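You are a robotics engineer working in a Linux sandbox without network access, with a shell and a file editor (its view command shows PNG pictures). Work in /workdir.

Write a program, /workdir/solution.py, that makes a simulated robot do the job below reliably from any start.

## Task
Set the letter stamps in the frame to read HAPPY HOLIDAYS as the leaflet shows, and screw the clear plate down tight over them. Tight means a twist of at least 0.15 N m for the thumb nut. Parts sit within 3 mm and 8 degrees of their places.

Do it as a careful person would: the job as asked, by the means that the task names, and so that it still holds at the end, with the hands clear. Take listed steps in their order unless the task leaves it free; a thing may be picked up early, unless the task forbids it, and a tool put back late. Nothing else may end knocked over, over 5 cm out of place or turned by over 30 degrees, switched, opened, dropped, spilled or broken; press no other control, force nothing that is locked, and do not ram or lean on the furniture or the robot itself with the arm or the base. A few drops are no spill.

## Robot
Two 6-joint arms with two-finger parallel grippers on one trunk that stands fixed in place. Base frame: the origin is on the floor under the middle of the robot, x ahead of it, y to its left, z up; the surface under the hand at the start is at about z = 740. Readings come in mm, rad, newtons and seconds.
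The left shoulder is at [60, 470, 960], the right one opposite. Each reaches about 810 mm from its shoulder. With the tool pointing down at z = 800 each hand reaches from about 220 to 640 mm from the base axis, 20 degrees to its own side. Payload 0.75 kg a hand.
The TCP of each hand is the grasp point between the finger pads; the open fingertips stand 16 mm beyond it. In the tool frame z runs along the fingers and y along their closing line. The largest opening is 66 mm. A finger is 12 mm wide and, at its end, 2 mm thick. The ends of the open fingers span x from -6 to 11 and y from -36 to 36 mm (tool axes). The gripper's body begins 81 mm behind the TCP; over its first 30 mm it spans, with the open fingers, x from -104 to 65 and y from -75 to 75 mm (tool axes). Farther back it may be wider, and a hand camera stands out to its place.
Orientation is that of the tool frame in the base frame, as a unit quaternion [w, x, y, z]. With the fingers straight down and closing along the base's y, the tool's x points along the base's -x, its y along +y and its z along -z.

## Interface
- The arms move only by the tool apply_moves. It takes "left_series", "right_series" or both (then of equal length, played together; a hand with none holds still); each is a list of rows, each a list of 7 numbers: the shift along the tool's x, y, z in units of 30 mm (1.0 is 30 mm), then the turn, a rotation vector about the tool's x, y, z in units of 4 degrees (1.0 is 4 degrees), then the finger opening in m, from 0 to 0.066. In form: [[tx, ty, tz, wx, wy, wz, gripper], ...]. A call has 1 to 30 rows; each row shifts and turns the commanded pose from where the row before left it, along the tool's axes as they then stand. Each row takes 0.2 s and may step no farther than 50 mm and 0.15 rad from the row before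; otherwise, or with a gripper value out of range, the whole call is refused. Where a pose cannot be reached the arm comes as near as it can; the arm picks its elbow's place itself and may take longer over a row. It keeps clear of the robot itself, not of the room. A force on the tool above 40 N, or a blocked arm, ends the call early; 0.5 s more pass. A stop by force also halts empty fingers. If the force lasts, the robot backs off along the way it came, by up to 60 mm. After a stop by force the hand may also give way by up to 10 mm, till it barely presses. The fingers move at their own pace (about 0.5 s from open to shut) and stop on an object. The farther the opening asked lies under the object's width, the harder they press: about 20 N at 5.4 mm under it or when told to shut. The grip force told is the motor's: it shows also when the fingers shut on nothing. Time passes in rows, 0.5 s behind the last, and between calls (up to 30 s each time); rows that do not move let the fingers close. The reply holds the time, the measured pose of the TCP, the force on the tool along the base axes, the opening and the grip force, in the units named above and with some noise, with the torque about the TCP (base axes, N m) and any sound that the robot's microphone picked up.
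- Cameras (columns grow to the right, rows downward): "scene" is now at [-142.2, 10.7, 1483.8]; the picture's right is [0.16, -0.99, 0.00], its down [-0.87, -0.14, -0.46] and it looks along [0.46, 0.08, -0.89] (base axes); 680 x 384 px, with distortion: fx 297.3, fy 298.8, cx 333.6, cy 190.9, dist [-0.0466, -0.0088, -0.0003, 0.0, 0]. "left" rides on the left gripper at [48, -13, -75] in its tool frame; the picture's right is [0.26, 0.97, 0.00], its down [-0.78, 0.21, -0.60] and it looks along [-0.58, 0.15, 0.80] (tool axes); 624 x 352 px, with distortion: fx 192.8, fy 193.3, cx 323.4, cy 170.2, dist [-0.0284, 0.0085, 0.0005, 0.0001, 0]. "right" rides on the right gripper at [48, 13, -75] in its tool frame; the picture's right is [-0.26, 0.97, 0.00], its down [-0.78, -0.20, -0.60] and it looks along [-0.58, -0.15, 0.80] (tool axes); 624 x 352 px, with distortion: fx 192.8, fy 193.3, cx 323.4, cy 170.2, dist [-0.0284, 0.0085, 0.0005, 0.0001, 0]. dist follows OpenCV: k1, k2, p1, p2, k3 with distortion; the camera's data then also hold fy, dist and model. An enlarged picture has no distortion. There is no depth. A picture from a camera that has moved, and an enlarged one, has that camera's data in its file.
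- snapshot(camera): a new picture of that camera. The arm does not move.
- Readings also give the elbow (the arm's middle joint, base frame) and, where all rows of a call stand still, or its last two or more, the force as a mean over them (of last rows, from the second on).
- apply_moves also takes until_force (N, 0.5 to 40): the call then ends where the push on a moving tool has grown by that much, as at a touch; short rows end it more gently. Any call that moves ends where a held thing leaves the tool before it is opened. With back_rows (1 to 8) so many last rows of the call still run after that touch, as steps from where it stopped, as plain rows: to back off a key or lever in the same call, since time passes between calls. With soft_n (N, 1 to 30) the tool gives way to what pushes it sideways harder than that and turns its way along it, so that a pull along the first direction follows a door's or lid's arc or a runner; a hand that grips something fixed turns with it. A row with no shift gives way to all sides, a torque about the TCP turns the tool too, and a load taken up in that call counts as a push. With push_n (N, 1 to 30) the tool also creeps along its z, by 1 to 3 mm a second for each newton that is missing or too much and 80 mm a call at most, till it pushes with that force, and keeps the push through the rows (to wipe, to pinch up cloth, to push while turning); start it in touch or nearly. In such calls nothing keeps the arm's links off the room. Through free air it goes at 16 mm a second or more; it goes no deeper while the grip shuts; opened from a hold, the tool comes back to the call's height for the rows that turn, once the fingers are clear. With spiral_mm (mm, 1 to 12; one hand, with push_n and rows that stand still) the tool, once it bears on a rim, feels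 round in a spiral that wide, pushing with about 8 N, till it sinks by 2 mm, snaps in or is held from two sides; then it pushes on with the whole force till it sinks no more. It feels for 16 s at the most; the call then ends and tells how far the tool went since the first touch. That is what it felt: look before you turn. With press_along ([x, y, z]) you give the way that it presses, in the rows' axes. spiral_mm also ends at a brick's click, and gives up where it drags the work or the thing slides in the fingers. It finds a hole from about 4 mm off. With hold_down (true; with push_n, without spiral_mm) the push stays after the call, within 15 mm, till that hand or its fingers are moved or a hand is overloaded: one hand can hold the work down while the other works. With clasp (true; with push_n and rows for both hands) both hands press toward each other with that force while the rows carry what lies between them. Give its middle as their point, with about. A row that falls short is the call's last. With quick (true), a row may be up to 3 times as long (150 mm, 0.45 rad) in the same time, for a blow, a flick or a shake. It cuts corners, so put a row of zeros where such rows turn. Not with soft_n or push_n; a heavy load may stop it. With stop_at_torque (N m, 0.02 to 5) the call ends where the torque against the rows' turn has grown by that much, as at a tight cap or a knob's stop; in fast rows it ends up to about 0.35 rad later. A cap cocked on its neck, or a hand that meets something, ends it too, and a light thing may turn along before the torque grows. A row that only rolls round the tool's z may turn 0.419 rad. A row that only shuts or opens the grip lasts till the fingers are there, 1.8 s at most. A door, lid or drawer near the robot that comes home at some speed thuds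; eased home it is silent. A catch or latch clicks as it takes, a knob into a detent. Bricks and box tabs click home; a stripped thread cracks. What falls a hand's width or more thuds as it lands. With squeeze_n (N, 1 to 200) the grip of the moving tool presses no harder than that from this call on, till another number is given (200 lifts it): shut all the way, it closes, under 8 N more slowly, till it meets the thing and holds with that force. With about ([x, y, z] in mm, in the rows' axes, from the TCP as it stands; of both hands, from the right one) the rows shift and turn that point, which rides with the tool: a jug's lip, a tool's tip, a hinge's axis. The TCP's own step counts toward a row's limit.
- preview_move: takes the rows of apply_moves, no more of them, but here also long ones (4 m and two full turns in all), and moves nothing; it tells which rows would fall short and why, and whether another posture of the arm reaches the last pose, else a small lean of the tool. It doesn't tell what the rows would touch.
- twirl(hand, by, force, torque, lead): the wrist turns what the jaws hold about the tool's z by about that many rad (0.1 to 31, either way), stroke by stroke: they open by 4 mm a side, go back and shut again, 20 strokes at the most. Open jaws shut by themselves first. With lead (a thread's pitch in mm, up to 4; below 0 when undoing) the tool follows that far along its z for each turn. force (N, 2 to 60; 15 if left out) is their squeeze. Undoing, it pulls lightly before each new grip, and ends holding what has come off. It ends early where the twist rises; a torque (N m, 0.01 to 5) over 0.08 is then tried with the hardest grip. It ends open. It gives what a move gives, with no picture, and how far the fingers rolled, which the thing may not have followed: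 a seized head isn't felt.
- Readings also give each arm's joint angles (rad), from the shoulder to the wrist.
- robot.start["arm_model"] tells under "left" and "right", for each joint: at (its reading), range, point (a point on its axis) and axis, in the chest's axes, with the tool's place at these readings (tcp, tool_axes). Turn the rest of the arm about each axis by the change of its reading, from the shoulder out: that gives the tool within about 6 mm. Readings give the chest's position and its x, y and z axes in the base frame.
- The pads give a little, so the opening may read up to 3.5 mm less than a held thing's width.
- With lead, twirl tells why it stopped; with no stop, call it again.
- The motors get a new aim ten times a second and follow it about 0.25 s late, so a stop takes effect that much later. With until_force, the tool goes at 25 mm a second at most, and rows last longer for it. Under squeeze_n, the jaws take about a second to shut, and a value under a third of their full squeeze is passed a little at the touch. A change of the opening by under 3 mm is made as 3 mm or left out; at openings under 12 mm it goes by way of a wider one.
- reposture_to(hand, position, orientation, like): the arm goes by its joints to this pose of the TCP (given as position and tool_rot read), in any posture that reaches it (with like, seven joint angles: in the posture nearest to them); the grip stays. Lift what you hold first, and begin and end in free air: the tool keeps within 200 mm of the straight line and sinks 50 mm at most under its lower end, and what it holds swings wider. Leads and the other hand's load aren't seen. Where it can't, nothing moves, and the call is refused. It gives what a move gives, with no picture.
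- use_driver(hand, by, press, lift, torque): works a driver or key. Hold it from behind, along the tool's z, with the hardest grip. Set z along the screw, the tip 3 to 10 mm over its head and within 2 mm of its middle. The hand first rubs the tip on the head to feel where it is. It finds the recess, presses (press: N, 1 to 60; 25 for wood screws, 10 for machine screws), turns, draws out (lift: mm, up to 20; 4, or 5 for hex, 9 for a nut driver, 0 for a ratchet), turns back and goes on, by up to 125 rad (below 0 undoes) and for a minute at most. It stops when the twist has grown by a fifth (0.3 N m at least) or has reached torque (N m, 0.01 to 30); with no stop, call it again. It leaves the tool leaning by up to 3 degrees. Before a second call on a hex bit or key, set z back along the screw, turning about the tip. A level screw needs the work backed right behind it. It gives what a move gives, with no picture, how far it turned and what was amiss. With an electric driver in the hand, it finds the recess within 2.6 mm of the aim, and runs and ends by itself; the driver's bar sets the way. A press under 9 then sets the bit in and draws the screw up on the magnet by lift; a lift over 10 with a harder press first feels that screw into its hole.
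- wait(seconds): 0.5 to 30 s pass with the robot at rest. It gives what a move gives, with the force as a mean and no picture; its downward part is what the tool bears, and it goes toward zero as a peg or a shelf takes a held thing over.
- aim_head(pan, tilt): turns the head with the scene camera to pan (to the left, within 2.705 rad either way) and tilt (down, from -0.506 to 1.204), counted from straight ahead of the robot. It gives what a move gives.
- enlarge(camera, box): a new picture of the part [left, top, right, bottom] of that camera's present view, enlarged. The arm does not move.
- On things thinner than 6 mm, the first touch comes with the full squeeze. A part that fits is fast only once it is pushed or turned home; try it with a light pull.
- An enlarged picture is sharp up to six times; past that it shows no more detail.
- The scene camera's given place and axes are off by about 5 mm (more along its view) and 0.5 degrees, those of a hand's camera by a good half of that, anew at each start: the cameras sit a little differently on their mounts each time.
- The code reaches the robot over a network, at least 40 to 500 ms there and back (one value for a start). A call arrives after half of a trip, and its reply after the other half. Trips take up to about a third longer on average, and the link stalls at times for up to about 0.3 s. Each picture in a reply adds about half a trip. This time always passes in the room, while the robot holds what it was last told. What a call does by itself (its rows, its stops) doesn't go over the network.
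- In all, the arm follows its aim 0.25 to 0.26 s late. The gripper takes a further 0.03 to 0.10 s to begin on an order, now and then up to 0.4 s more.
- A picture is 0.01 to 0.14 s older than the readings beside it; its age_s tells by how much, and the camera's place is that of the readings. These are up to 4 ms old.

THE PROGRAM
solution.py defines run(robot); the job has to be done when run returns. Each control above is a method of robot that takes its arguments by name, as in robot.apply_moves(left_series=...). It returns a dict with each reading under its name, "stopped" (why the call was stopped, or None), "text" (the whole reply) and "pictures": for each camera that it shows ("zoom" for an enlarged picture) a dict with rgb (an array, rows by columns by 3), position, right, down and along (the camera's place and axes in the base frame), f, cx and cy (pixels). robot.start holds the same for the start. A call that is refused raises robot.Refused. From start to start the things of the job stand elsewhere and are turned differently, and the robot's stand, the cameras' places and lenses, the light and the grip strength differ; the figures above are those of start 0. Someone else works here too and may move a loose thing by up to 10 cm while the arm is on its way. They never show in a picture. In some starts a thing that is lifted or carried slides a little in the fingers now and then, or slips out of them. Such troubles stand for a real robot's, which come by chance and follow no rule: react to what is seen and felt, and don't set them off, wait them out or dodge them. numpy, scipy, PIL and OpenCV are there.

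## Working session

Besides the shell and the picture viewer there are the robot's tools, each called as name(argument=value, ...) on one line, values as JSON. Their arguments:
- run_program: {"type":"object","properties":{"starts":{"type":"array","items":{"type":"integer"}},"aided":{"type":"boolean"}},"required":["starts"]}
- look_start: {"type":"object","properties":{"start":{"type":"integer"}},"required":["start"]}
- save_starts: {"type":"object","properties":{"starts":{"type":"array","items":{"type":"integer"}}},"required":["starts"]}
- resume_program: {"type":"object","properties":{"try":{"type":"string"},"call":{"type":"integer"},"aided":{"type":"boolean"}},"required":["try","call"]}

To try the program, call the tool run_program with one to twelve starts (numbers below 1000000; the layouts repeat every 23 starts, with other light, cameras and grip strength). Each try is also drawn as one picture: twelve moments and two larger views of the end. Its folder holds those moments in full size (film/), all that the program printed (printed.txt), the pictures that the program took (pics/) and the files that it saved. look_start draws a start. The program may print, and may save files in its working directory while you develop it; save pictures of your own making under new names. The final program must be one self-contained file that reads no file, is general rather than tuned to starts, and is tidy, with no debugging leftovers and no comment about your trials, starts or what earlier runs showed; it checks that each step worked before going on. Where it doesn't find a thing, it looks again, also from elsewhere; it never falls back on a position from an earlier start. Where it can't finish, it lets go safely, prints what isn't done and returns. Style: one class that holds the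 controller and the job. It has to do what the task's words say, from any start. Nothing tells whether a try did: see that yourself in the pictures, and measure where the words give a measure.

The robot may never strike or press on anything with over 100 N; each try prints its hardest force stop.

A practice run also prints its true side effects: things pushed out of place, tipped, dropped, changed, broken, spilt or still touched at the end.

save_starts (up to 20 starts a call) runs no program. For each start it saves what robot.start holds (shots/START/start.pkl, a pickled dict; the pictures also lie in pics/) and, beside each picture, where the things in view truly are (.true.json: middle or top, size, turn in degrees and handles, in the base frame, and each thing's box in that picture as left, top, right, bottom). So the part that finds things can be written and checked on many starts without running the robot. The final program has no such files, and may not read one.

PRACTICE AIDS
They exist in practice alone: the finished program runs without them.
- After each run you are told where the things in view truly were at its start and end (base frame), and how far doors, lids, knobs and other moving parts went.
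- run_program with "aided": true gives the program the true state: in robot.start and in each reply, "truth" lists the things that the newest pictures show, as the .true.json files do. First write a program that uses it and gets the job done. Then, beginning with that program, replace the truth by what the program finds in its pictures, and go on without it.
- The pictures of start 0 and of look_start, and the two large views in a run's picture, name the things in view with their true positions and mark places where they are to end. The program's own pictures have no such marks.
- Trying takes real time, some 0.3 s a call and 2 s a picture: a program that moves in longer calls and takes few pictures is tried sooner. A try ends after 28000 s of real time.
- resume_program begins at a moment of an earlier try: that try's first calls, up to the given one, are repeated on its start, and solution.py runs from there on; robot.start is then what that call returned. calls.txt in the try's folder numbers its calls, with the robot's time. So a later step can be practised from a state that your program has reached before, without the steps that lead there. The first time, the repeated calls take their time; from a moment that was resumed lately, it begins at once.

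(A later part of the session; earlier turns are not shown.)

```bash
cd /workdir; cat dev/src/40_survey.py dev/src/50_plan.py
```

```text
    # ---------------------------------------------------------------- finding the things

    def around(self, view, point, radius, but=None):
        """The known things that may hide something at this point from the view, and the hand that took it."""
        eye, found = view.pose[:3, 3], []
        for thing in self.things:
            if thing is not but and thing.pose is not None:
                share = np.clip((thing.pose[:3, 3] - point) @ (eye - point) / norm(eye - point) ** 2, 0, 1)
                if norm(point + share * (eye - point) - thing.pose[:3, 3]) < radius + thing.model.radius:
                    found.append(thing)
        return found + view.fingers

    def floor(self, point, sunk=False):
        """The height that a thing rests at here; a sunk one hangs by its head in a hole of the rack or the frame."""
        for fixture in (self.frame, self.rack, self.tray):
            if fixture.pose is not None:
                local = apply(inv(fixture.pose), [point[0], point[1], fixture.pose[2, 3]])[0]
                if (abs(local[:2]) < fixture.model.solids[0].points[:, :2].max(0)).all():
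                    return fixture.pose[2, 3] - (16 if sunk and fixture is not self.tray else 0)
        return TABLE

    def find_fixture(self, view, thing):
        """Look for the frame, the rack, the tray or the leaflet all over the overview."""
        middle, radius, headings = (480, 0), 420, np.arange(0, thing.model.period, 3 * DEG)
        if thing is self.leaflet:
            middle, radius, headings = (700, 0), 250, np.arange(-130, -50, 2) * DEG
        elif any(part.seat is not None for part in self.parts) and thing is self.frame:
            headings = heading(thing.last) + np.arange(-81, 82, 3) * DEG
        guesses = shift(*middle, TABLE) @ turn("z", headings) @ thing.model.rests[0]
        sighting = self.match(view, thing.model, guesses, radius, [], FLAT, coarse=2)
        if sighting.score > 0.35:
            self.adopt(thing, sighting)

    def colour_spots(self, view, thing):
        """Pixels where a patch of a part's colour stands out that no known thing accounts for, the clearest first."""
        size = view.f / (view.pose[2, 3] - TABLE) * 2.5
        small = cv2.resize(view.rgb, None, fx=1 / size, fy=1 / size, interpolation=cv2.INTER_AREA)
        alike = self.likeness(view, small, thing.model.colour).astype(np.float32)
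        spots = cv2.GaussianBlur(alike, (0, 0), 2.5)
        if thing is not self.plate:
            spots -= 0.7 * cv2.GaussianBlur(alike, (0, 0), 8)
        rows, columns = np.nonzero((spots >= cv2.dilate(spots, np.ones((7, 7)))) & (spots > 0.1))
        pixels = []
        for pixel in (np.c_[columns, rows][np.argsort(-spots[rows, columns])] + 0.5) * size - 0.5:
            point = self.cast(view, pixel, TABLE + 20)
            ends = np.array([self.cast(view, pixel, self.floor(point) + 5), view.pose[:3, 3]])
            others = [(apply(inv(other.pose), ends), other.model.solids[0]) for other in self.around(view, point, 15, thing)]
            if (STAND_FRONT < point[0] < TABLE_END and abs(point[1]) < TABLE_SIDE
                    and not any(self.screened(ends[:1], ends[1], body, 0)[0] for ends, body in others)):
                pixels.append(pixel)
        return pixels

    def find_part(self, view, thing):
        """Look for a stamp, a nut or the plate all over the overview, upright first."""
        model, best, spots = thing.model, Bag(score=0.0), self.colour_spots(view, thing)[:8]
        headings = np.arange(0, model.period, min(10 * DEG, 5 / model.radius))
        for rests in (model.rests[:1], model.rests[1:]):
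            for pixel in spots:
                point = self.cast(view, pixel, TABLE + 20)
                others = self.around(view, point, model.radius, thing)
                for rest in rests:
                    sunk = model.glyph is not None and rest is model.rests[0]
                    floor = self.floor(point, sunk) + (12 if thing is self.plate and self.floor(point) > TABLE else 0)
                    x, y, _ = self.cast(view, pixel, floor + rest[2, 3])
                    turns = headings if abs(rest[2, 2]) > 0.5 else np.arange(0, 2 * np.pi, 10 * DEG)
                    sighting = self.match(view, model, shift(x, y, floor) @ turn("z", turns) @ rest,
                                          6 + model.radius / 3, others, LEVEL)
                    if sighting.score > best.score:
                        best = sighting
                if best.score > 0.65:
                    break
            if best.score > 0.55:
                break
        if best.score > 0.33:
            self.adopt(thing, best)

    def seek(self, thing):
        """Look for a lost part with the hands' cameras, from where it was last seen outward."""
        start = WORK_PLACE if thing.last is None else thing.last[:2, 3]
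        for x, y in [start, *SEEK_PLACES[np.argsort(norm(SEEK_PLACES - start, axis=1))]]:
            arm = self.nearer_arm(y)
            for pose in self.viewpoints(arm, (x, y, TABLE), 2):
                self.travel(arm, pose)
                wide = self.hand_view(arm, oblong(260, 260, TABLE, x, y), 0)
                for pixel in self.colour_spots(wide, thing)[:2]:
                    point = self.cast(wide, pixel, self.floor(self.cast(wide, pixel, TABLE + 20)) + 20)
                    thing.pose = shift(*point)
                    if self.inspect(self.hand_view(arm, point[None], thing.model.radius + 20), thing, 12, 0.5):
                        return
                    thing.pose = None

    def nearer_arm(self, y):
        return self.arms[int(y < 0)]

    def adopt(self, thing, sighting):
        """Take over a sighting, turned to the quarter in which the letter has read best so far."""
        same = thing.pose is not None and apart(thing.pose, sighting.pose)[1] < 30 * DEG
        thing.votes = thing.votes * same + sighting.votes
        quarter = int(np.argmax(thing.votes + [0.03, 0, 0, 0]))
        thing.pose, thing.votes = sighting.pose @ turn("z", quarter * np.pi / 2), np.roll(thing.votes, -quarter)
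        if thing is self.frame:
            for part in self.parts:
                if part.seat is not None:
                    part.pose = thing.pose @ part.seat

    def survey(self):
        """Check with the head camera that all things are where they were, and find those that are not."""
        view = self.overview()
        for thing in self.fixtures:
            if thing.pose is None or not self.confirm(view, thing):
                self.lose(thing)
                self.find_fixture(view, thing)
        for part in self.parts:
            covered = part.seat is not None and self.plate.seat is not None
            if part.pose is not None and not covered and not self.holder(part) and not self.confirm(view, part):
                self.lose(part)
        for part in sorted(self.parts, key=lambda part: part.model.name in ("stamp I", "stamp Y", "thumb nut")):
            if part.pose is None and part.misses < 2:
                self.find_part(view, part)

    def confirm(self, view, thing):
        others = self.around(view, thing.pose[:3, 3], thing.model.radius + 8, thing)
        sighting = self.match(view, thing.model, thing.pose[None], 8, others, FLAT)
        return sighting.score > 0.35 and apart(sighting.pose, thing.pose)[0] < 7

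    def level(self, thing):
        """The pose of a fixture, set flat on the table."""
        return shift(*thing.pose[:2, 3], TABLE) @ turn("z", heading(thing.pose)) @ thing.model.rests[0]

    @staticmethod
    def tumbles(model, limit):
        """All spins of a part about its axis, with that axis tipped every way by up to the limit."""
        step = min(15 * DEG, 7 / model.radius)
        tilts, ways = np.transpose([(tilt, way) for tilt in np.linspace(0, limit, round(limit / step / 1.3) + 1)
                                    for way in np.linspace(0, 2 * np.pi, int(4.8 * np.sin(tilt) / step) + 2)[1:]])
        tips = turn("z", ways) @ turn("x", tilts) @ turn("z", -ways)
        return (tips[:, None] @ turn("z", np.arange(0, model.period, step))).reshape(-1, 4, 4)

    def measure(self, view, thing, trials, others, least):
        """Match a thing from ever wider trials of guesses, radius and slack. True if it is found."""
        best = Bag(score=0.0)
        for guesses, radius, slack in trials:
            sighting = self.match(view, thing.model, guesses, radius, others, slack)
            if sighting.score > best.score + 0.08:
                best = sighting
            if best.score > 0.55:
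                break
        if best.score > least:
            self.adopt(thing, best)
        return best.score > least

    def inspect(self, view, thing, radius, least=0.4):
        """Measure a resting part in a hand's view. False if it is not near where it was thought to be."""
        model, middle = thing.model, shift(*thing.pose[:3, 3])
        spins = turn("z", np.arange(-4, 5) * min(5 * DEG, 3 / model.radius))
        trials = [(middle @ spins @ inv(middle) @ thing.pose, radius, RESTING),
                  *((thing.pose @ self.tumbles(model, limit * DEG), radius + 4, FREE)
                    for limit in ((0, 14) if thing is self.plate else (20, 180)))]
        return self.measure(view, thing, trials, self.around(view, middle[:3, 3], model.radius + radius, thing), least)

    def inspect_frame(self, view, near, radius):
        """Measure the frame in a hand's view of a point along it."""
        spins = turn("z", np.linspace(-1, 1, 2 * int(radius / 4) + 1) * radius / 2 * DEG)
        guesses = self.level(self.frame) @ shift(near) @ spins @ shift(-near)
        trials = [(guesses, radius, FLAT), (self.level(self.frame)[None], 0, FLAT), (guesses, radius + 8, FLAT)]
        if not self.measure(view, self.frame, trials, self.around(view, self.frame.pose[:3, 3], 130, self.frame), 0.4):
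            self.lose(self.frame)
        self.check(self.frame.pose is not None, "the frame is not where it was")

    def inspect_grip(self, view, arm):
        """Measure in a hand's view how the held part sits in its fingers. False if it is not to be seen."""
        thing, pads = arm.held, shift(3, 0, 13)
        swings = turn("y", np.arange(-45, 46, 1.5 if thing is self.plate else 5) * DEG)
        trials = [(thing.pose[None], 3, FREE), (self.tool(arm) @ pads @ swings @ inv(pads) @ arm.grip, 8, FREE),
                  (thing.pose @ self.tumbles(thing.model, 0 if thing is self.plate else 40 * DEG), 8, FREE)]
        seen = self.measure(view, thing, trials, view.fingers, 0.35)
        arm.grip = inv(self.tool(arm)) @ thing.pose
        return seen

    # ---------------------------------------------------------------- calibration

    def calibrate_mount(self, arm):
        """Find where a hand's camera truly sits and what cast it has, from its picture of the fingers over the table."""
        arm.gap, arm.cast = 66.0, None
        self.travel(arm, shift(340, 230 * arm.side, 1000) @ turn("y", np.pi))
        view = self.hand_view(arm, apply(self.tool(arm), oblong(20, 80, 5)), 12)
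        fingers = view.fingers[0]
        slack = np.array([5, 5, 5, 0.002, 0.002, 0.002])
        depths = shift(*np.outer(view.pose[:3, 2], [-5, -2.5, 0, 2.5, 5]))
        sighting = self.match(view, fingers.model, depths @ fingers.pose, 8, [], slack)
        self.check(sighting.score > 0.3, f"the {arm.name} hand's camera does not see its fingers")
        arm.mount, arm.cast = inv(sighting.pose) @ view.pose, view.white[:2]

    def viewpoints(self, arm, point, count):
        """Well spread tool poses from which a hand's camera has a point on the table in view."""
        yaw, lean, aside, distance = np.reshape(np.meshgrid(
            np.arange(-180, 180, 20) * DEG, np.array([-20, 0, 20, 35]) * DEG, np.array([15, 30]) * DEG, [210, 300]), (4, -1))
        poses = (shift(*point) @ turn("z", yaw) @ turn("y", np.pi - lean)
                 @ shift(distance * np.sin(aside) - 48, 0, 75 - distance * np.cos(aside)))
        joints = self.solve(arm, poses)
        room = self.headroom(self.ground().wide, poses, self.hand_points(66))
        usable = self.within(joints, -0.15) & (room > 50) & (poses[:, 2, 3] > TABLE + 110)
        poses, joints, lean = poses[usable], joints[usable] * [3, 2, 1, 1, 1, 1], lean[usable]
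        chosen = list(np.argsort(abs(joints[:, 5]) + abs(lean))[:1])
        while len(chosen) < min(count, len(poses)):
            chosen.append(norm(joints[:, None] - joints[chosen], axis=2).min(1).argmax())
        return poses[sorted(chosen, key=lambda i: joints[i, 5])]

    def calibrate_arms(self):
        """Find each joint's offset, and where the fixtures truly stand, from many looks at them."""
        fixtures, looks = [self.frame, self.rack, self.tray], []
        for i, arm in enumerate(self.arms):
            for k, thing in enumerate(fixtures):
                if thing.pose is None or (k > 0 and thing.pose[1, 3] * arm.side < 0):
                    continue
                for pose in self.viewpoints(arm, thing.pose[:3, 3], 2 if k else 5):
                    self.travel(arm, pose)
                    view = self.hand_view(arm, apply(thing.pose, thing.model.corners), 25)
                    guesses = self.level(thing) @ turn("z", np.arange(-8, 9, 2) * DEG)
                    sighting = self.match(view, thing.model, guesses, 45, view.fingers, FREE * 3)
                    if sighting.score > 0.4:
                        pose, _ = self.fit(view, thing.model, sighting.pose, view.fingers, FREE * 3)
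                        looks.append((i, k, arm.joints, inv(self.tool(arm)) @ pose))
            self.check(sum(look[0] == i for look in looks) > 3, f"the {arm.name} hand's camera does not see the frame")
        guesses = np.array([np.eye(4) if thing.pose is None else self.level(thing) for thing in fixtures])

        def unpack(x):
            skews = [shift(z=15) @ from_vector(v * np.repeat([0.7, 0.005], 3)) @ shift(z=-15) for v in x[12:24].reshape(2, 6)]
            places = shift(12 * x[24:27], 12 * x[27:30], x[30:33] * [0.3, 1, 1]) @ guesses @ turn("z", x[33:] * DEG)
            return x[:12].reshape(2, 6) * JOINT_ERROR, skews, places

        def misses(x):
            offsets, skews, places = unpack(x)
            errors = [to_vector(inv(places[k]) @ self.forward(self.arms[i], joints + offsets[i]) @ skews[i] @ seen)
                      / np.repeat([0.8, 0.003], 3) / (2 if k else 1) for i, k, joints, seen in looks]
            return np.r_[np.ravel(errors), x]

        offsets, skews, places = unpack(least_squares(misses, np.zeros(36), loss="soft_l1").x)
        for arm, offset, skew in zip(self.arms, offsets, skews):
            arm.offsets, arm.mount = offset, skew @ arm.mount
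        self.calibrate_head([(fixtures[k], places[k]) for k in {look[1] for look in looks}])

    def calibrate_head(self, places):
        """Correct the head camera's pose so that it sees things where the hands have found them, and set them there."""
        seen = np.vstack([apply(inv(self.head) @ thing.pose, oblong(200, 100, 0)) for thing, _ in places])
        found = np.vstack([apply(inv(self.head) @ place, oblong(200, 100, 0)) for _, place in places])
        slack = np.array([6, 6, 9, 0.01, 0.01, 0.01])

        def misses(x):
            moved = apply(inv(from_vector(x * slack)), found)
            return np.r_[(moved[:, :2] / moved[:, 2:] * seen[:, 2:] - seen[:, :2]).ravel() / 1.5, x]

        self.head_error = self.head @ from_vector(least_squares(misses, np.zeros(6)).x * slack) @ inv(self.head)
        for thing, place in places:
            thing.pose = place

    def prepare(self):
        """Calibrate the cameras and the arms, and find all things."""
        self.robot.aim_head(pan=0.0, tilt=0.9)
        self.head = self.camera_pose(self.robot.snapshot(camera="scene")["pictures"]["scene"])
        self.head_error = np.eye(4)
        for thing in self.things:
            vars(thing).update(vars(self.make_thing(thing.model)))
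        for arm in self.arms:
            self.anchor(arm)
        for arm in self.arms:
            self.calibrate_mount(arm)
        view = self.overview()
        for thing in self.fixtures:
            self.find_fixture(view, thing)
        self.check(self.frame.pose is not None, "the frame is not to be seen")
        self.calibrate_arms()
        places = [(thing, thing.pose) for thing in self.fixtures[:3] if thing.pose is not None]
        self.lose(self.leaflet)
        self.survey()
        self.check(all(thing.pose is None or apart(thing.pose, place)[0] < 12 for thing, place in places),
                   "things were moved meanwhile")

    # ---------------------------------------------------------------- planning

    @staticmethod
    def pinch(lean, depth, aside=3.2):
        """The tool on a point, leaning about its closing line, with the fingertips so far beyond the point.

        The middle of the pads lies aside of the axis that the tool rolls about.
        """
        return turn("y", np.pi - lean) @ shift(-aside, 0, depth - 16.5)

    def grasps(self, model):
        """The tool poses on a part that take it by its sides, how wide it is there, and what each costs."""
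        sides, leans, depths = np.reshape(np.meshgrid(
            np.arange(len(model.sides)), np.arange(-180, 180, 10) * DEG, [3.5, 0.5, -2.5]), (3, -1))
        ways, widths = np.array(model.sides)[sides.astype(int)].T
        poses = turn("z", ways) @ self.pinch(leans, depths, 0.0 if model is self.nuts[0].model else 3.2)
        return poses, widths, (3.5 - depths) ** 2 / 9 + widths - model.width

    def strain(self, arm, poses, ground, width, steepest=STEEPEST):
        """What it costs to open the hand around this width at each pose: infinite out of reach, or where it would touch."""
        lean = np.arccos(np.clip(-poses[..., 2, 2], -1, 1))
        usable = (lean < steepest) & (abs(poses[..., 2, 1]) < 0.4)
        usable[usable] = self.within(self.solve(arm, poses[usable]))
        poses, points = poses[usable], self.finger_points(np.broadcast_to(width, usable.shape)[usable] + 10)
        joints = self.solve(arm, poses)
        margins = np.minimum(joints - JOINT_LOW, JOINT_HIGH - joints) / [0.3, 0.1, 0.4, 0.4, 0.35, 0.2]
        fingers, beside = (self.headroom(heights, poses, points) for heights in (ground.tight, ground.wide))
        body = self.headroom(ground.wide, poses, self.body_points())
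        cost = ((lean[usable] / 0.6) ** 2 + 3 * (np.maximum(1 - margins, 0) ** 2).sum(-1) + np.maximum(3 - fingers, 0)
                + np.clip(-beside / 6, 0, 1) + np.maximum(15 - body, 0) / 4)
        costs = np.full(usable.shape, np.inf)
        costs[usable] = np.where((fingers > -0.5) & (body > 0), cost, np.inf)
        return costs

    @staticmethod
    def distances(taken):
        """For each cell of the map, how far off the nearest taken cell is."""
        return cv2.distanceTransform(np.uint8(~taken), cv2.DIST_L2, 5) * MAP_CELL

    def stops(self, thing, rests, places, keep_clear=(), room=15):
        """Poses for a part on the free patches of table nearest to some places, with room around it."""
        taken = self.ground(thing).heights > TABLE
        taken[tuple(self.cells(np.reshape(keep_clear, (-1, 3))).T)] = True
        spots = np.reshape(np.meshgrid(np.arange(240, 560, 10), np.arange(-480, 490, 10)), (2, -1)).T
        spots = spots[self.distances(taken)[tuple(self.cells(spots).T)] > thing.model.radius + room]
        spots = np.unique(spots[norm(spots[:, None] - places, axis=2).argsort(0)[:1].ravel()], axis=0)
        poses = [shift(*spot, TABLE) @ turn("z", angle) @ rest for spot in spots for rest in rests
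                 for angle in np.arange(0, 2 * np.pi, 15 * DEG)]
        return np.reshape(poses, (-1, 4, 4))

    def holder(self, thing):
        return next((arm for arm in self.arms if arm.held is thing), None)

    def plan(self, thing, goals):
        """The next step on the cheapest way of a part to one of its goals, by way of the table where need be.

        For a resting part that is an arm and a grasp, for a held part a pose to put it at. None if there is no way.
        At a goal the part is held by its narrow sides.
        """
        model, ground, holder = thing.model, self.ground(thing), self.holder(thing)
        grasps, widths, prices = self.grasps(model)
        for rests, enough in (([], REGRASP_COST + 1), (model.rests[:1], np.inf), (model.rests, np.inf)):
            poses = np.vstack([goals, self.stops(thing, rests, STOP_PLACES)])
            final = np.arange(len(poses)) < len(goals)
            limits = np.where(final[:, None] & (widths > model.width), 0, STEEPEST)
            costs = np.array([self.strain(arm, poses[:, None] @ grasps, ground, widths, limits) for arm in self.arms])
            values = np.where(final, 0, np.inf)
            for _ in range(4):
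                onward = (costs + values[:, None]).min(1) + prices
                values = np.minimum(values, (costs + onward[:, None]).min((0, 2)) + REGRASP_COST)
            if holder:
                limits = np.where(final & (self.gap(holder) > model.width + 2), 0, STEEPEST + 0.1)
                totals = values + self.strain(holder, poses @ inv(holder.grip), ground, self.gap(holder), limits)
                step = Bag(arm=holder, pose=poses[totals.argmin()], final=final[totals.argmin()])
            else:
                totals = onward + [self.strain(arm, thing.pose @ grasps, ground, widths)
                                   + np.minimum(2 * apart(self.tool(arm), thing.pose @ grasps)[1] + arm.parked, 1)
                                   for arm in self.arms]
                i, k = np.unravel_index(totals.argmin(), totals.shape)
                step = Bag(arm=self.arms[i], pose=thing.pose @ grasps[k], width=widths[k], cost=totals.min())
            if totals.min() < enough:
                return step
        return None

    @staticmethod
    def off_work_place(poses):
        """How far each pose of the frame is from those that it is best worked on in."""
        across = abs(wrap(heading(poses) - np.pi / 2, np.pi))
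        return norm(np.maximum(abs(poses[..., :2, 3] - WORK_PLACE) - [8, 12], 0), axis=-1) + 150 * np.maximum(across - 0.1, 0)

    @staticmethod
    def trails():
        """How the frame follows a post that is drawn along: each post, and its poses after each step in each direction."""
        posts, bearings = np.reshape(np.meshgrid(STUDS, np.arange(24) * np.pi / 12), (2, -1))
        step, axle = 15.0, 80.0
        half_turn = turn("z", step / 2 * np.sign(posts) * np.sin(bearings) / (abs(posts) + axle))
        trails = [half_turn @ shift(step * np.cos(bearings), step * np.sin(bearings) * axle / (abs(posts) + axle)) @ half_turn]
        for _ in range(13):
            trails.append(trails[-1] @ trails[0])
        return posts, np.stack(trails, 1)

    def plan_haul(self):
        """A way for the frame to its work place, as stages of a post to draw and the poses that the frame passes."""
        posts, trails = self.trails()
        rim = np.vstack([np.linspace(a, b, 12) for a, b in zip(oblong(230, 90, 0), np.roll(oblong(230, 90, 0), 1, 0))])
        maps = [self.distances(self.heights(things) > TABLE) for things in (self.fixtures[1:], self.loose_parts())]
        least = min(15.0, maps[0][tuple(self.cells(apply(self.frame.pose, rim)).T)].min() - 2)
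        shoulders = np.array([arm.shoulder[:2, 3] for arm in self.arms])[:, None, None, None]
        beam, finished = [Bag(pose=self.level(self.frame), cost=0.0, stages=[])], []
        for _ in range(5):
            starts = np.array([way.pose for way in beam])
            poses = np.concatenate([np.broadcast_to(starts[:, None, None], (len(beam), len(posts), 1, 4, 4)),
                                    starts[:, None, None] @ trails], 2)
            cells = self.cells(apply(poses, rim))
            fixed, parts = (distance[cells[..., 0], cells[..., 1]].min(-1) for distance in maps)
            hands = (poses @ shift(posts[:, None]))[..., :2, 3]
            reached = (norm(hands - shoulders, axis=-1) < 625) & (hands[..., 0] > STAND_FRONT + 55)
            usable = np.logical_and.accumulate((fixed > least) & reached, -1).any(0)
            usable[..., 1:] &= abs(heading(trails)) < 50 * DEG
            tolls = 15 + np.maximum(25 - fixed, 0) + np.maximum(20 - parts, 0)
            costs = np.array([way.cost for way in beam])[:, None, None] + 100 + np.cumsum(tolls, -1)
            off = self.off_work_place(poses)
            merits = np.where(usable, costs + 6 * off, np.inf)
            merits[..., 0] = np.inf
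            order = np.argsort(merits, None)[:np.isfinite(merits).sum()]
            places = np.c_[poses[..., :2, 3].reshape(-1, 2) / 20, heading(poses).ravel() / 0.15].round()
            order = order[np.sort(np.unique(places[order], axis=0, return_index=True)[1])][:70]
            beam = [Bag(pose=poses[i, j, k], cost=costs[i, j, k], off=off[i, j, k],
                        stages=beam[i].stages + [(posts[j], poses[i, j, :k + 1])])
                    for i, j, k in zip(*np.unravel_index(order, merits.shape))]
            finished += beam
            if not beam:
                break
        return min(finished, key=lambda way: way.cost + 40 * way.off).stages if finished else []
```

```bash
cd /workdir; cat dev/src/60_handle.py dev/src/70_job.py
```

```text
    # ---------------------------------------------------------------- handling

    def reach_to(self, arm, pose, across):
        self.glide(arm, pose)
        self.settle(arm, pose, across)

    def rise(self, arm, height=HOVER):
        self.glide(arm, shift(z=height) @ self.tool(arm), free=False)

    def grip(self, arm, pose, width):
        """Come straight down to a pose from above it, and shut the fingers on something of this width."""
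        arm.gap = width + 10
        self.reach_to(arm, shift(z=HOVER - 10) @ pose, 1.5)
        self.glide(arm, pose, 5.0)
        self.check(apart(self.tool(arm), pose)[0] < 6, "the fingers are held up")
        self.settle(arm, pose, 0.9)
        self.check(width - 4 < self.set_gap(arm, 0.0) < width + 3, "the fingers have missed it")

    def let_go(self, arm):
        arm.held = None
        if arm.gap == 0:
            self.set_gap(arm, min(self.gap(arm) + 11, 66))
        self.rise(arm)

    def approach(self, thing, step):
        """Bring a hand over the planned grasp on a resting part, or without one to a view of it. Returns the arm."""
        arm = step.arm if step else self.nearer_arm(thing.pose[1, 3])
        poses = [shift(z=HOVER) @ step.pose] if step else self.viewpoints(arm, thing.pose[:3, 3], 1)
        self.check(len(poses), "it is out of reach")
        self.free_hands()
        arm.gap = 56.0
        self.travel(arm, poses[0])
        return arm

    def look_at(self, view, thing, radius):
        """Measure a resting part in a hand's view; it is lost if it is not there."""
        thing.misses = 0 if self.inspect(view, thing, radius) else thing.misses + 1
        if thing.misses:
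            self.lose(thing)
        self.check(not thing.misses, "it is not where it was")

    def look_at_grip(self, arm):
        return self.inspect_grip(self.hand_view(arm, apply(arm.held.pose, arm.held.model.corners), 8), arm)

    def pick(self, thing, goals):
        """Look at a resting part from close by, and lift it by the grasp that suits its way to a goal."""
        step = self.plan(thing, goals)
        for _ in range(3):
            arm = self.approach(thing, step)
            self.look_at(self.hand_view(arm, apply(thing.pose, thing.model.corners), 14), thing, 14)
            step = self.plan(thing, goals)
            self.check(step, "no grasp leads to its place")
            if step.arm is arm and apart(self.tool(arm), step.pose)[1] < 22 * DEG:
                self.grip(arm, step.pose, step.width)
                arm.held, arm.grip, thing.seat = thing, inv(self.tool(arm)) @ thing.pose, None
                self.rise(arm)
                return self.check(self.look_at_grip(arm), "it is not to be seen in the fingers")
        self.check(False, "no grasp holds good")

    def put_down(self, arm, pose):
        """Set the held part on the table."""
        self.look_at_grip(arm)
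        self.reach_to(arm, shift(z=5) @ pose @ inv(arm.grip), 1.2)
        self.glide(arm, shift(z=-2) @ pose @ inv(arm.grip), 2.5, free=False)
        thing = arm.held
        thing.pose = shift(*(thing.pose - pose)[:2, 3]) @ pose
        self.let_go(arm)

    def free_hands(self):
        """Put what the hands hold on a free patch of table, just as it hangs."""
        for arm in self.arms:
            if arm.held:
                rest = shift(*-arm.held.pose[:3, 3]) @ arm.held.pose
                rest[2, 3] = -apply(rest, arm.held.model.corners)[:, 2].min()
                poses = self.stops(arm.held, [rest], np.vstack([STOP_PLACES, ASIDE_PLACES]), room=25)
                costs = self.strain(arm, poses @ inv(arm.grip), self.ground(arm.held), self.gap(arm), np.pi / 2)
                self.travel(arm, shift(z=HOVER) @ poses[costs.argmin()] @ inv(arm.grip))
                self.put_down(arm, poses[costs.argmin()])

    def carry(self, thing, goals, height):
        """Bring a part over one of its goals, setting it down for a new grasp as needed. Returns the arm and that goal."""
        for _ in range(5):
            if not self.holder(thing):
                self.pick(thing, goals)
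            step = self.plan(thing, goals)
            if not step:
                self.free_hands()
                continue
            self.travel(step.arm, shift(z=height if step.final else HOVER) @ step.pose @ inv(step.arm.grip))
            if step.final:
                return step.arm, step.pose
            self.put_down(step.arm, step.pose)
        self.check(False, "no grasp leads to its place")

    def loose_parts(self):
        return [part for part in self.parts if part.seat is None and part.pose is not None]

    def aside_poses(self, part, keep_clear=()):
        return self.stops(part, part.model.rests[:1], ASIDE_PLACES, keep_clear, 45)

    def set_aside(self, part, keep_clear=()):
        self.put_down(*self.carry(part, self.aside_poses(part, keep_clear), HOVER))

    def choose(self, parts, goals):
        """The loose one of these parts that is easiest to bring to a goal. Its neighbours are moved if need be."""
        loose = [part for part in parts if part.seat is None]
        self.check(loose, "there is none left")
        for part in loose:
            if self.holder(part):
                return part
        for _ in range(4):
            steps = [self.plan(part, goals) for part in loose]
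            if any(steps):
                return loose[np.argmin([step.cost if step else np.inf for step in steps])]
            spot = loose[0].pose[:3, 3]
            near = [part for part in self.loose_parts() if part is not loose[0]
                    and norm(part.pose[:3, 3] - spot) < 70 + part.model.radius and self.plan(part, self.aside_poses(part, spot))]
            if not near:
                break
            self.set_aside(min(near, key=lambda part: norm(part.pose[:3, 3] - spot) - part.model.radius), spot)
        return loose[0]

    # ---------------------------------------------------------------- bringing the frame near

    def draw_frame(self, post, path):
        """Take the frame by a post and draw it along a path, as far as one grasp lasts."""
        ways, leans = np.reshape(np.meshgrid(np.arange(0, 360, 15) * DEG, np.arange(-20, 41, 10) * DEG), (2, -1))
        grasps, ground = shift(post, 0, 7.5) @ turn("z", ways) @ self.pinch(leans, 3.5), self.ground(self.frame)
        costs = np.array([self.strain(arm, path[:, None] @ grasps, ground, 20) for arm in self.arms])
        costs = np.maximum.accumulate(costs, 1)
        pull = np.diff(apply(path[[0, -1]], [post, 0, 0])[:, 0], axis=0)[0]
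        sideways = abs((path[len(path) // 2] @ grasps)[:, :3, 0] @ pull / norm(pull))
        i, k = np.unravel_index((np.minimum(costs, 20).mean(1) + 2 * sideways).argmin(), costs[:, 0].shape)
        arm, grasp, path = self.arms[i], grasps[k], path[np.isfinite(costs[i, :, k])]
        self.check(len(path) > 1, "no hand reaches the post")
        arm.gap = 56.0
        self.travel(arm, shift(z=HOVER + 15) @ path[0] @ grasp)
        self.look_at_post(arm, post, 12)
        path = self.frame.pose @ inv(path[0]) @ path
        self.grip(arm, path[0] @ grasp, 16)
        fine = np.array([a @ from_vector(to_vector(inv(a) @ b) * share) for a, b in zip(path, path[1:]) for share in (0.5, 1)])
        self.lose(self.frame)
        self.drive(arm, self.solve(arm, fine @ grasp), free=False)
        self.adopt(self.frame, Bag(pose=self.tool(arm) @ inv(grasp), votes=0))
        self.let_go(arm)
        self.look_at_post(arm, post, 20)

    def look_at_post(self, arm, post, radius):
        self.inspect_frame(self.hand_view(arm, apply(self.frame.pose, oblong(130, 90, 0, post / 2)), radius), post, radius)

    def haul_frame(self, near_enough):
        """Bring the frame to its work place, or as near as it will go, first setting aside the parts in its way."""
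        area = np.reshape(np.meshgrid(np.linspace(-115, 115, 24), np.linspace(-45, 45, 10), [0]), (3, -1)).T
        for _ in range(20):
            off = self.off_work_place(self.frame.pose)
            stages = self.plan_haul() if off > near_enough else []
            if not stages or self.off_work_place(stages[-1][1][-1]) > off - 5:
                return
            self.free_hands()
            swept = apply(np.vstack([path for _, path in stages]), area).reshape(-1, 3)
            in_way = [part for part in self.loose_parts() if norm(swept[:, :2] - part.pose[:2, 3], axis=1).min() < 25]
            if in_way:
                self.set_aside(in_way[0], swept)
            else:
                self.draw_frame(*stages[0])

    # ---------------------------------------------------------------- setting parts in the frame

    @staticmethod
    def seats(model, places):
        spins = turn("z", np.arange(0, 2 * np.pi - 0.01, model.period))
        return (shift(*np.transpose(places))[:, None] @ spins).reshape(-1, 4, 4)

    def seated_at(self, place):
        return next((part for part in self.parts if part.seat is not None and norm(part.seat[:3, 3] - place) < 1), None)

    def look_at_seat(self, arm, thing, seat, radius):
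        """Measure the frame around a seat in it, and the part in the fingers if there is one. Returns the view."""
        corners = thing.model.corners
        view = self.hand_view(arm, np.vstack([apply(thing.pose, corners), apply(self.frame.pose @ seat, corners)]), 28)
        if arm.held:
            self.check(self.inspect_grip(view, arm), "it is not to be seen in the fingers")
        self.inspect_frame(view, seat[0, 3], radius)
        return view

    def line_up(self, arm, seat, height):
        """Hold the part so far above its seat, lined up by eye. Returns the tool's pose with the part seated."""
        for radius, across in ((8, 1.2), (3, 0.6)):
            self.look_at_seat(arm, arm.held, seat, radius)
            seated = self.frame.pose @ seat @ inv(arm.grip)
            distance, angle = apart(self.tool(arm), shift(z=height) @ seated)
            self.check(angle < 15 * DEG, "it has turned in the fingers")
            if distance > 3:
                self.glide(arm, shift(z=height) @ seated, 5.0)
            self.settle(arm, shift(z=height) @ seated, across, 0.6 * across / arm.held.model.radius)
        return seated

    def confirm_seat(self, arm, part):
        """Look at a part on the frame, and count it as set if it sits in one of its seats."""
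        self.look_at(self.look_at_seat(arm, part, inv(self.frame.pose) @ part.pose, 7), part, 6)
        seats = self.seats(part.model, part.model.places)
        off = to_vector(inv(self.frame.pose @ seats) @ part.pose)
        off = np.c_[norm(off[:, :2], axis=1), abs(off[:, 2]), norm(off[:, 3:5], axis=1), abs(off[:, 5])]
        part.seat = next(iter(seats[(off < part.model.play).all(1)]), None)

    def clear_frame(self):
        """Look at each loose part that lies on the frame, and take it off unless it sits in its seat."""
        for part in self.loose_parts():
            if not self.holder(part) and (abs((inv(self.frame.pose) @ part.pose)[:2, 3]) < [120, 50]).all():
                self.confirm_seat(self.approach(part, self.plan(part, self.aside_poses(part))), part)
                if part.seat is None:
                    self.set_aside(part)

    def set_part(self, parts, place):
        """Set one of these parts at a place in the frame, unless one sits there."""
        self.clear_frame()
        if self.seated_at(place):
            return
        if self.plate.seat is None:
            self.haul_frame(70)
        model = parts[0].model
        goals = self.frame.pose @ self.seats(model, [place])
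        part = self.choose(parts, goals)
        arm, goal = self.carry(part, goals, model.descent[0] + 28)
        seated = self.line_up(arm, inv(self.frame.pose) @ goal, model.descent[0] + 11)
        for height in model.descent:
            self.glide(arm, shift(z=height) @ seated, 2.5, free=False)
            self.check(self.tool(arm)[2, 3] - seated[2, 3] < height + 6.3, "it does not go down")
        self.let_go(arm)
        self.confirm_seat(arm, part)
        self.check(self.seated_at(place), "it does not sit right")

    # ---------------------------------------------------------------- screwing the nuts down

    def over_nut(self, arm, nut, roll, aside=0.0):
        """The tool on a nut's flats from straight above, with the wrist rolled about so far."""
        flats = heading(nut.pose) + np.array(nut.model.sides)[:, 0]
        poses = shift(*nut.pose[:3, 3]) @ turn("z", flats) @ self.pinch(0, 4, aside)
        return poses[abs(self.solve(arm, poses)[:, 5] - roll).argmin()]

    def take_nut(self, arm, nut, roll, aside=0.0):
        """Look at a nut on its stud, and shut the fingers on it. Returns how far it still has to go down."""
        self.look_at(self.hand_view(arm, apply(nut.pose, nut.model.corners), 14), nut, 8)
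        pose = self.over_nut(arm, nut, roll, aside)
        distance, angle = apart(self.tool(arm), pose)
        if distance > 3 or angle > 3 * DEG:
            self.glide(arm, pose, 6.0)
        self.settle(arm, pose, 0.9, 2 * DEG)
        self.check(abs(self.set_gap(arm, 0.0) - nut.model.width) < 3.5, "the fingers have missed it")
        return nut.pose[2, 3] - self.frame.pose[2, 3] - NUT_HOME

    def run_down(self, arm, nut):
        """Turn a nut stroke by stroke till it bears on the plate."""
        stroke = 10 * nut.model.period
        for _ in range(14):
            left = self.take_nut(arm, nut, -stroke / 2)
            if left > 6:
                self.glide(arm, shift(z=-1.5) @ self.tool(arm), free=False)
            snug = self.roll(arm, stroke, 0.3 if left > 2.5 else 0.07, stop_at_torque=0.1)
            self.set_gap(arm, nut.model.width + 13)
            if snug:
                self.anchor(arm)
            if snug and left < 3:
                return
            self.roll(arm, -stroke / 2 - arm.joints[5], 0.4)
        self.check(False, "the nut does not run down")

    def tighten(self, arm, nut):
        """Take a nut in the middle of the pads and wind up the twist on it in small steps. Returns the most that it bore."""
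        self.take_nut(arm, nut, min(arm.joints[5], 2.0), 3.2)
        most = 0.0
        for _ in range(20):
            stopped = self.roll(arm, 0.012, 0.1)
            most = max(most, self.twist(arm))
            if stopped or most > 1.5 * TIGHT or self.twist(arm) < most - 0.13:
                break
        self.set_gap(arm, nut.model.width + 13)
        self.anchor(arm)
        return most

    def screw_on(self, place):
        """Set a nut on a stud and screw it down tight."""
        self.set_part(self.nuts, place)
        nut = self.seated_at(place)
        strains = [self.strain(arm, self.over_nut(arm, nut, 0)[None], self.ground(nut), nut.model.width)[0] for arm in self.arms]
        arm = self.arms[np.argmin(strains)] if np.isfinite(min(strains)) else self.nearer_arm(nut.pose[1, 3])
        arm.gap = nut.model.width + 13
        self.travel(arm, shift(z=HOVER) @ self.over_nut(arm, nut, -5 * nut.model.period))
        self.run_down(arm, nut)
        twists = []
        while len(twists) < 4 and max(twists, default=0) < 1.3 * TIGHT:
            twists.append(self.tighten(arm, nut))
        self.check(max(twists) >= TIGHT, "the nut does not get tight")
        self.rise(arm)
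        self.confirm_seat(arm, nut)
        self.check(nut.seat is not None and nut.pose[2, 3] - self.frame.pose[2, 3] < NUT_HOME + 2.5, "the nut is not down")
        self.twists[place] = max(twists)

    # ---------------------------------------------------------------- the job

    def find_lost(self):
        """Look for what is missing, with the head camera and then from elsewhere with the hands."""
        for _ in range(3):
            lost = [thing for thing in [self.frame] + self.parts if thing.pose is None]
            if not lost:
                return
            self.survey()
            for part in self.parts:
                if part.pose is None:
                    self.seek(part)
        raise LookupError(f"the {lost[0].model.name} is not to be found")

    def recover(self, afresh):
        """Get the hands clear after a step has gone wrong. To start afresh, they also put down what they hold."""
        for arm in self.arms:
            if not arm.parked and self.tool(arm)[2, 3] < TABLE + 100:
                self.rise(arm, 20) if arm.held else self.let_go(arm)
        if afresh:
            self.free_hands()

    def attempt(self, step, *arguments):
        """Do a step, and try again where it goes wrong."""
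        for tries in range(10):
            try:
                if tries:
                    self.recover(afresh=tries % 4 == 0)
                if step != self.prepare:
                    self.find_lost()
                return step(*arguments)
            except (RuntimeError, self.robot.Refused) as error:
                trouble = error
        raise trouble

    def withdraw(self):
        """Put down what is held and take both hands away, as far as that can be done."""
        for step, argument in [(self.recover, True), (self.recover, True), *((self.park, arm) for arm in self.arms)]:
            with suppress(RuntimeError, self.robot.Refused):
                step(argument)

    def do_job(self):
        """The stamps in the leaflet's order, a look that all still sit, then the plate and both nuts."""
        stamps = [([stamp for stamp in self.stamps if stamp.model.name[-1] == letter], (x, y, 7)) for letter, x, y in POCKETS]
        plate, studs = ([self.plate], self.plate.model.places[0]), self.nuts[0].model.places
        try:
            self.attempt(self.prepare)
            self.attempt(self.haul_frame, 12)
            for stamp in stamps:
                self.attempt(self.set_part, *stamp)
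            self.attempt(self.survey)
            for part in [*stamps, plate]:
                self.attempt(self.set_part, *part)
            for stud in studs:
                self.attempt(self.screw_on, stud)
            print("Done. Twist on the nuts:", ", ".join(f"{twist:.2f} N m" for twist in self.twists.values()))
        except (RuntimeError, LookupError, self.robot.Refused) as trouble:
            undone = [parts[0].model.name for parts, place in [*stamps, plate] if not self.seated_at(place)]
            undone += ["thumb nut" for stud in studs if stud not in self.twists]
            print(f"Stopped, as {trouble}. Not done: {', '.join(undone)}.")
        finally:
            self.withdraw()


def run(robot):
    StampSetter(robot).do_job()
```

```bash
cd /workdir; cat dev/wrap.py; cat tools/tr.py; cat tools/sub.py; ls runs | tail; ls runs/025_start7 | head -30; ls shots
```

```text
"""development wrapper: logging subclass"""
import sys,os,faulthandler,traceback; sys.path.insert(0,'/workdir/dev')
from dv import *
def f1(x): return np.round(np.asarray(x,float),1).tolist()
def PT(T): return 'None' if T is None else f"{f1(T[:3,3])} y{heading(T)/DEG:.1f} t{np.arccos(np.clip(T[2,2],-1,1))/DEG:.1f}"
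class Dev(StampSetter):
    def __init__(s,robot,limit=3000):
        faulthandler.dump_traceback_later(limit,exit=True)
        s.out=open('log.txt','w');s.n=0;s.calls=0;os.makedirs('ov',exist_ok=True);s.tag='';s.truth=[];s.trace=[];s.drives=[]
        st=dict(robot.start)
        if 'left' not in st.get('pictures',{}) or st.get('time_s',0)>0:
            n=int(os.getcwd().split('start')[-1].split('_')[0]);o=load(f'/workdir/shots/{n}/start.pkl');st={**o,**st,'pictures':o['pictures'],'arm_model':o['arm_model']}
        class Count:
            start=st;Refused=robot.Refused
            def __getattr__(c,k):
                def f(**kw):
                    s.calls+=1;r=getattr(robot,k)(**kw)
                    if r.get('truth'): s.truth=r['truth']
                    if k in('apply_moves','twirl','wait','reposture_to'): s.trace.append((s.calls,k,kw,{a:b for a,b in r.items() if a not in('pictures','text','truth')}))
                    if r.get('stopped'): s.log('STOPPED',k,r['stopped'][:90])
                    if 'sound' in r['text'] or 'heard' in r['text']: s.log('SOUND',[l for l in r['text'].split('\n') if 'sound' in l or 'heard' in l])
                    return r
                return f
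        super().__init__(Count())
    def log(s,*a): print(f"[{s.calls} {s.reply['time_s']:.0f}s]",*a,file=s.out,flush=True)
    def match(s,view,model,guesses,radius,others,slack,coarse=1):
        r=super().match(view,model,guesses,radius,others,slack,coarse);s.lastmatch=(view,model,r,others,guesses)
        if view.fingers:
            s.n+=1;g=guesses[len(guesses)//2]
            s.log(f"  m{s.n}",getattr(model,'name','fingers'),f"{r.score:.2f}",*([PT(r.pose),'d',f1(r.pose[:3,3]-g[:3,3]),f"{apart(r.pose,g)[1]/DEG:.1f}"]+(['v',f1(r.votes)] if r.votes.any() else [])+s.true(model,r.pose) if r.score else []))
            cv2.imwrite(f'ov/{s.n}.jpg',draw(s,view,[(model,r.pose if r.score else g)],others))
            pickle.dump((view.rgb,view.pose,view.f,view.centre,getattr(model,'name','fingers'),guesses,radius,slack,[(getattr(o.model,'name',None),o.pose) for o in others],s.reply.get('left_finger_gap'),s.reply.get('right_finger_gap')),open(f'ov/{s.n}.pkl','wb'))
        return r
    def survey(s):
        old=[t.pose for t in s.things];super().survey()
        s.log('SURVEY','; '.join(f"{t.model.name} {PT(t.pose)}" for t,o in zip(s.things,old) if t.pose is None or o is None or norm(o-t.pose)>3))
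        s.n+=1;cv2.imwrite(f'ov/{s.n}.jpg',draw(s,s.ov,[(t.model,t.pose) for t in s.things if t.pose is not None],gamma=1));s.log(f'  overview m{s.n}')
    def overview(s): s.ov=super().overview();return s.ov
    def settle(s,arm,pose,*a,**k):
        c=s.calls;e0=pose[:3,3]-s.tool(arm)[:3,3];r=super().settle(arm,pose,*a,**k)
        s.log('  settle',s.calls-c,f1(e0),'->',f1(pose[:3,3]-s.tool(arm)[:3,3]),f"{apart(pose,s.tool(arm))[1]/DEG:.2f}");return r
    def dump(s,name='state.pkl'):
        pickle.dump(dict(arms=[{k:([id(t) for t in s.things].index(id(v)) if k=='held' and v else v) for k,v in vars(a).items()} for a in s.arms],things=[{k:v for k,v in vars(t).items() if k!='model'} for t in s.things],rest={k:v for k,v in vars(s).items() if isinstance(v,np.ndarray)},calls=s.calls),open(name,'wb'))
    def restore(s,name):
        d=load(name)
        for a,v in zip(s.arms,d['arms']):
            if v['drag'].shape!=(4,6): v.pop('drag')
            vars(a).update(v);a.held=s.things[a.held] if a.held else None
        for t,v in zip(s.things,d['things']): vars(t).update(v)
        vars(s).update(d['rest'])
    def true(s,model,T):
        if not s.truth or not hasattr(model,'name'): return []
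        key=COL[model.name[-1]] if model.glyph is not None else model.name.split()[-1]
        c=[t for t in s.truth if key in t['name'] and 'centre' in t]
        if not c: return []
        t=min(c,key=lambda t:norm(np.array(t['centre'])-T[:3,3]));return ['TRUE',f1(t['centre']),t.get('yaw')]
    def send(s,arm,commands):
        c0,q0,t0=arm.command,arm.joints,s.reply['time_s'];super().send(arm,commands)
        s.drives.append(dict(call=s.calls,arm=arm.name,c0=c0,q0=q0,t0=t0,c=np.array(commands),q=arm.joints,t=s.reply['time_s'],held=arm.held and arm.held.model.name,free=s.free))
    free=False
    def drive(s,arm,path,free=True):
        s.free=free;super().drive(arm,path,free);s.free=False
    def plan(s,thing,goals):
        t=time.time();p=super().plan(thing,goals);T=p and (p.pose@inv(p.arm.grip) if p.arm.held else p.pose)
        s.log(' plan',thing.model.name,*([p.arm.name,'lean %.0f'%(np.arccos(min(1,-T[2,2]))/DEG*np.sign(-T[2,0])),getattr(p,'final','depth %.1f w%.0f'%(16.5-(inv(T)@thing.pose)[2,3],getattr(p,'width',0))),PT(p.pose) if p.arm.held else '',np.round(s.solve(p.arm,T),2).tolist()] if p else ['NONE']),'%.1fs'%(time.time()-t));return p
    def glide(s,arm,pose,step=8.,free=True):
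        super().glide(arm,pose,step,free)
        if step==2.5: s.log('  sink miss',f1(s.tool(arm)[:3,3]-pose[:3,3]),'F',s.reply[arm.name+'_wrist_force'])
    def confirm_seat(s,arm,part):
        super().confirm_seat(arm,part);T=inv(s.frame.pose)@part.pose;s.log(' SEAT',part.model.name,part.seat is not None,PT(T))
    def seek(s,t): s.log(' SEEK',t.model.name,PT(t.last));super().seek(t);s.log(' SOUGHT',PT(t.pose))
    def roll(s,arm,angle,step,**k):
        r=super().roll(arm,angle,step,**k)
        if arm.gap==0: s.log('  roll %.2f q %.3f T %.2f'%(angle,arm.joints[5],s.twist(arm)),s.gap(arm),f1(s.tool(arm)[:3,3]),r)
        return r
    def take_nut(s,arm,nut,*a):
        r=super().take_nut(arm,nut,*a);s.log(' NUT left %.1f'%r,PT(nut.pose),s.true(nut.model,nut.pose),s.true(s.frame.model,s.frame.pose));return r
    def tighten(s,arm,nut):
        r=super().tighten(arm,nut);s.log(' TIGHT %.2f'%r);return r
    def set_gap(s,arm,gap):
        r=super().set_gap(arm,gap);s.log('  gap',gap and round(gap),r,s.reply[arm.name+'_gripper_force']);return r
    def inspect_grip(s,view,arm):
        g=arm.grip;r=super().inspect_grip(view,arm);v=to_vector(arm.grip@inv(g));s.log('  grip',r,f1(arm.grip[:3,3]),'moved',f1(arm.grip[:3,3]-g[:3,3]),f1(v[3:]/DEG));return r
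    def check(s,c,trouble):
        if not c: s.log('!!! TROUBLE',trouble)
        super().check(c,trouble)
    def attempt(s,step,*a):
        s.log('=====',step.__name__,*[(x[0].model.name if isinstance(x,list) else x) for x in a]);s.dump(f'state{s.calls}.pkl')
        try: return super().attempt(step,*a)
        finally: pickle.dump((s.trace,s.drives),open('trace.pkl','wb'))
    def draw_frame(s,post,path):
        s.log(' DRAW',post,len(path),PT(path[0]),'->',PT(path[-1]));super().draw_frame(post,path);s.log(' DRAWN',PT(s.frame.pose))
    def calibrate_arms(s):
        super().calibrate_arms()
        for a in s.arms: s.log(a.name,'off',a.offsets/DEG,'mount',to_vector(inv(a.told_mount)@a.mount)*[1,1,1,57,57,57])
        s.log('head',to_vector(inv(s.head)@s.head_error@s.head)*[1,1,1,57,57,57],[PT(t.pose) for t in s.fixtures])
import sys,glob,re
for d in [d for a in sys.argv[1:] for d in sorted(glob.glob(f'/workdir/runs/{a}*'))]:
    L=open(d+'/log.txt').read().split('\n');print('#',d.split('/')[-1],L[-2][:16],open(d+'/printed.txt').read()[-400:].strip(),'grip',next((l.split()[-1] for l in L if 'gap 0.0' in l),''))
    step=''
    for l in L:
        if '=====' in l: step=l.split('=====')[1][:28].replace('set_part','').strip()
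        if re.search('TROUBLE|SEEK|SOUGHT|SOUND|STOPPED',l) and 'torque grew' not in l: print('  ',step,'|',l[:150].replace('!!! TROUBLE ',''))
    print('   tight',[l.split()[-1] for l in L if 'TIGHT' in l])
import glob
def sub(old,new,count=1):
    hits=[p for p in sorted(glob.glob('/workdir/dev/src/*.py')) if old in open(p).read()]
    assert len(hits)==1,(len(hits),old[:80])
    s=open(hits[0]).read();assert count==0 or s.count(old)==count,(s.count(old),old[:80])
    open(hits[0],'w').write(s.replace(old,new))
def method(name,new):
    """replace a whole method (with decorator) by new text"""
    import re
    for p in sorted(glob.glob('/workdir/dev/src/*.py')):
        s=open(p).read();m=re.search(r'(    @staticmethod\n)?    def '+name+r'\(.*?\n(?=\n    (def |@|# -)|\n*\Z|\n\ndef )',s,re.S)
        if m:
            new=new.strip('\n');s=s[:m.start()]+(new+'\n' if new else '')+s[m.end()+(0 if new else 1):];open(p,'w').write(s);return
    raise KeyError(name)
def build(): open('/workdir/dev/job.py','w').write(''.join(open(p).read() for p in sorted(glob.glob('/workdir/dev/src/*.py'))))
019_start2
020_start2
021_start2
022_start2
023_start2
024_start2
025_start0
025_start1
025_start11
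025_start7
calls.txt
film
film.png
log.txt
ov
pics
printed.txt
solution.py
state.pkl
state0.pkl
state130.pkl
state149.pkl
state169.pkl
state187.pkl
state227.pkl
state253.pkl
state276.pkl
state302.pkl
state329.pkl
state368.pkl
state390.pkl
state424.pkl
state448.pkl
state472.pkl
state482.pkl
state511.pkl
state617.pkl
state67.pkl
trace.pkl
0
1
10
11
2
3
4
5
6
7
8
9
```

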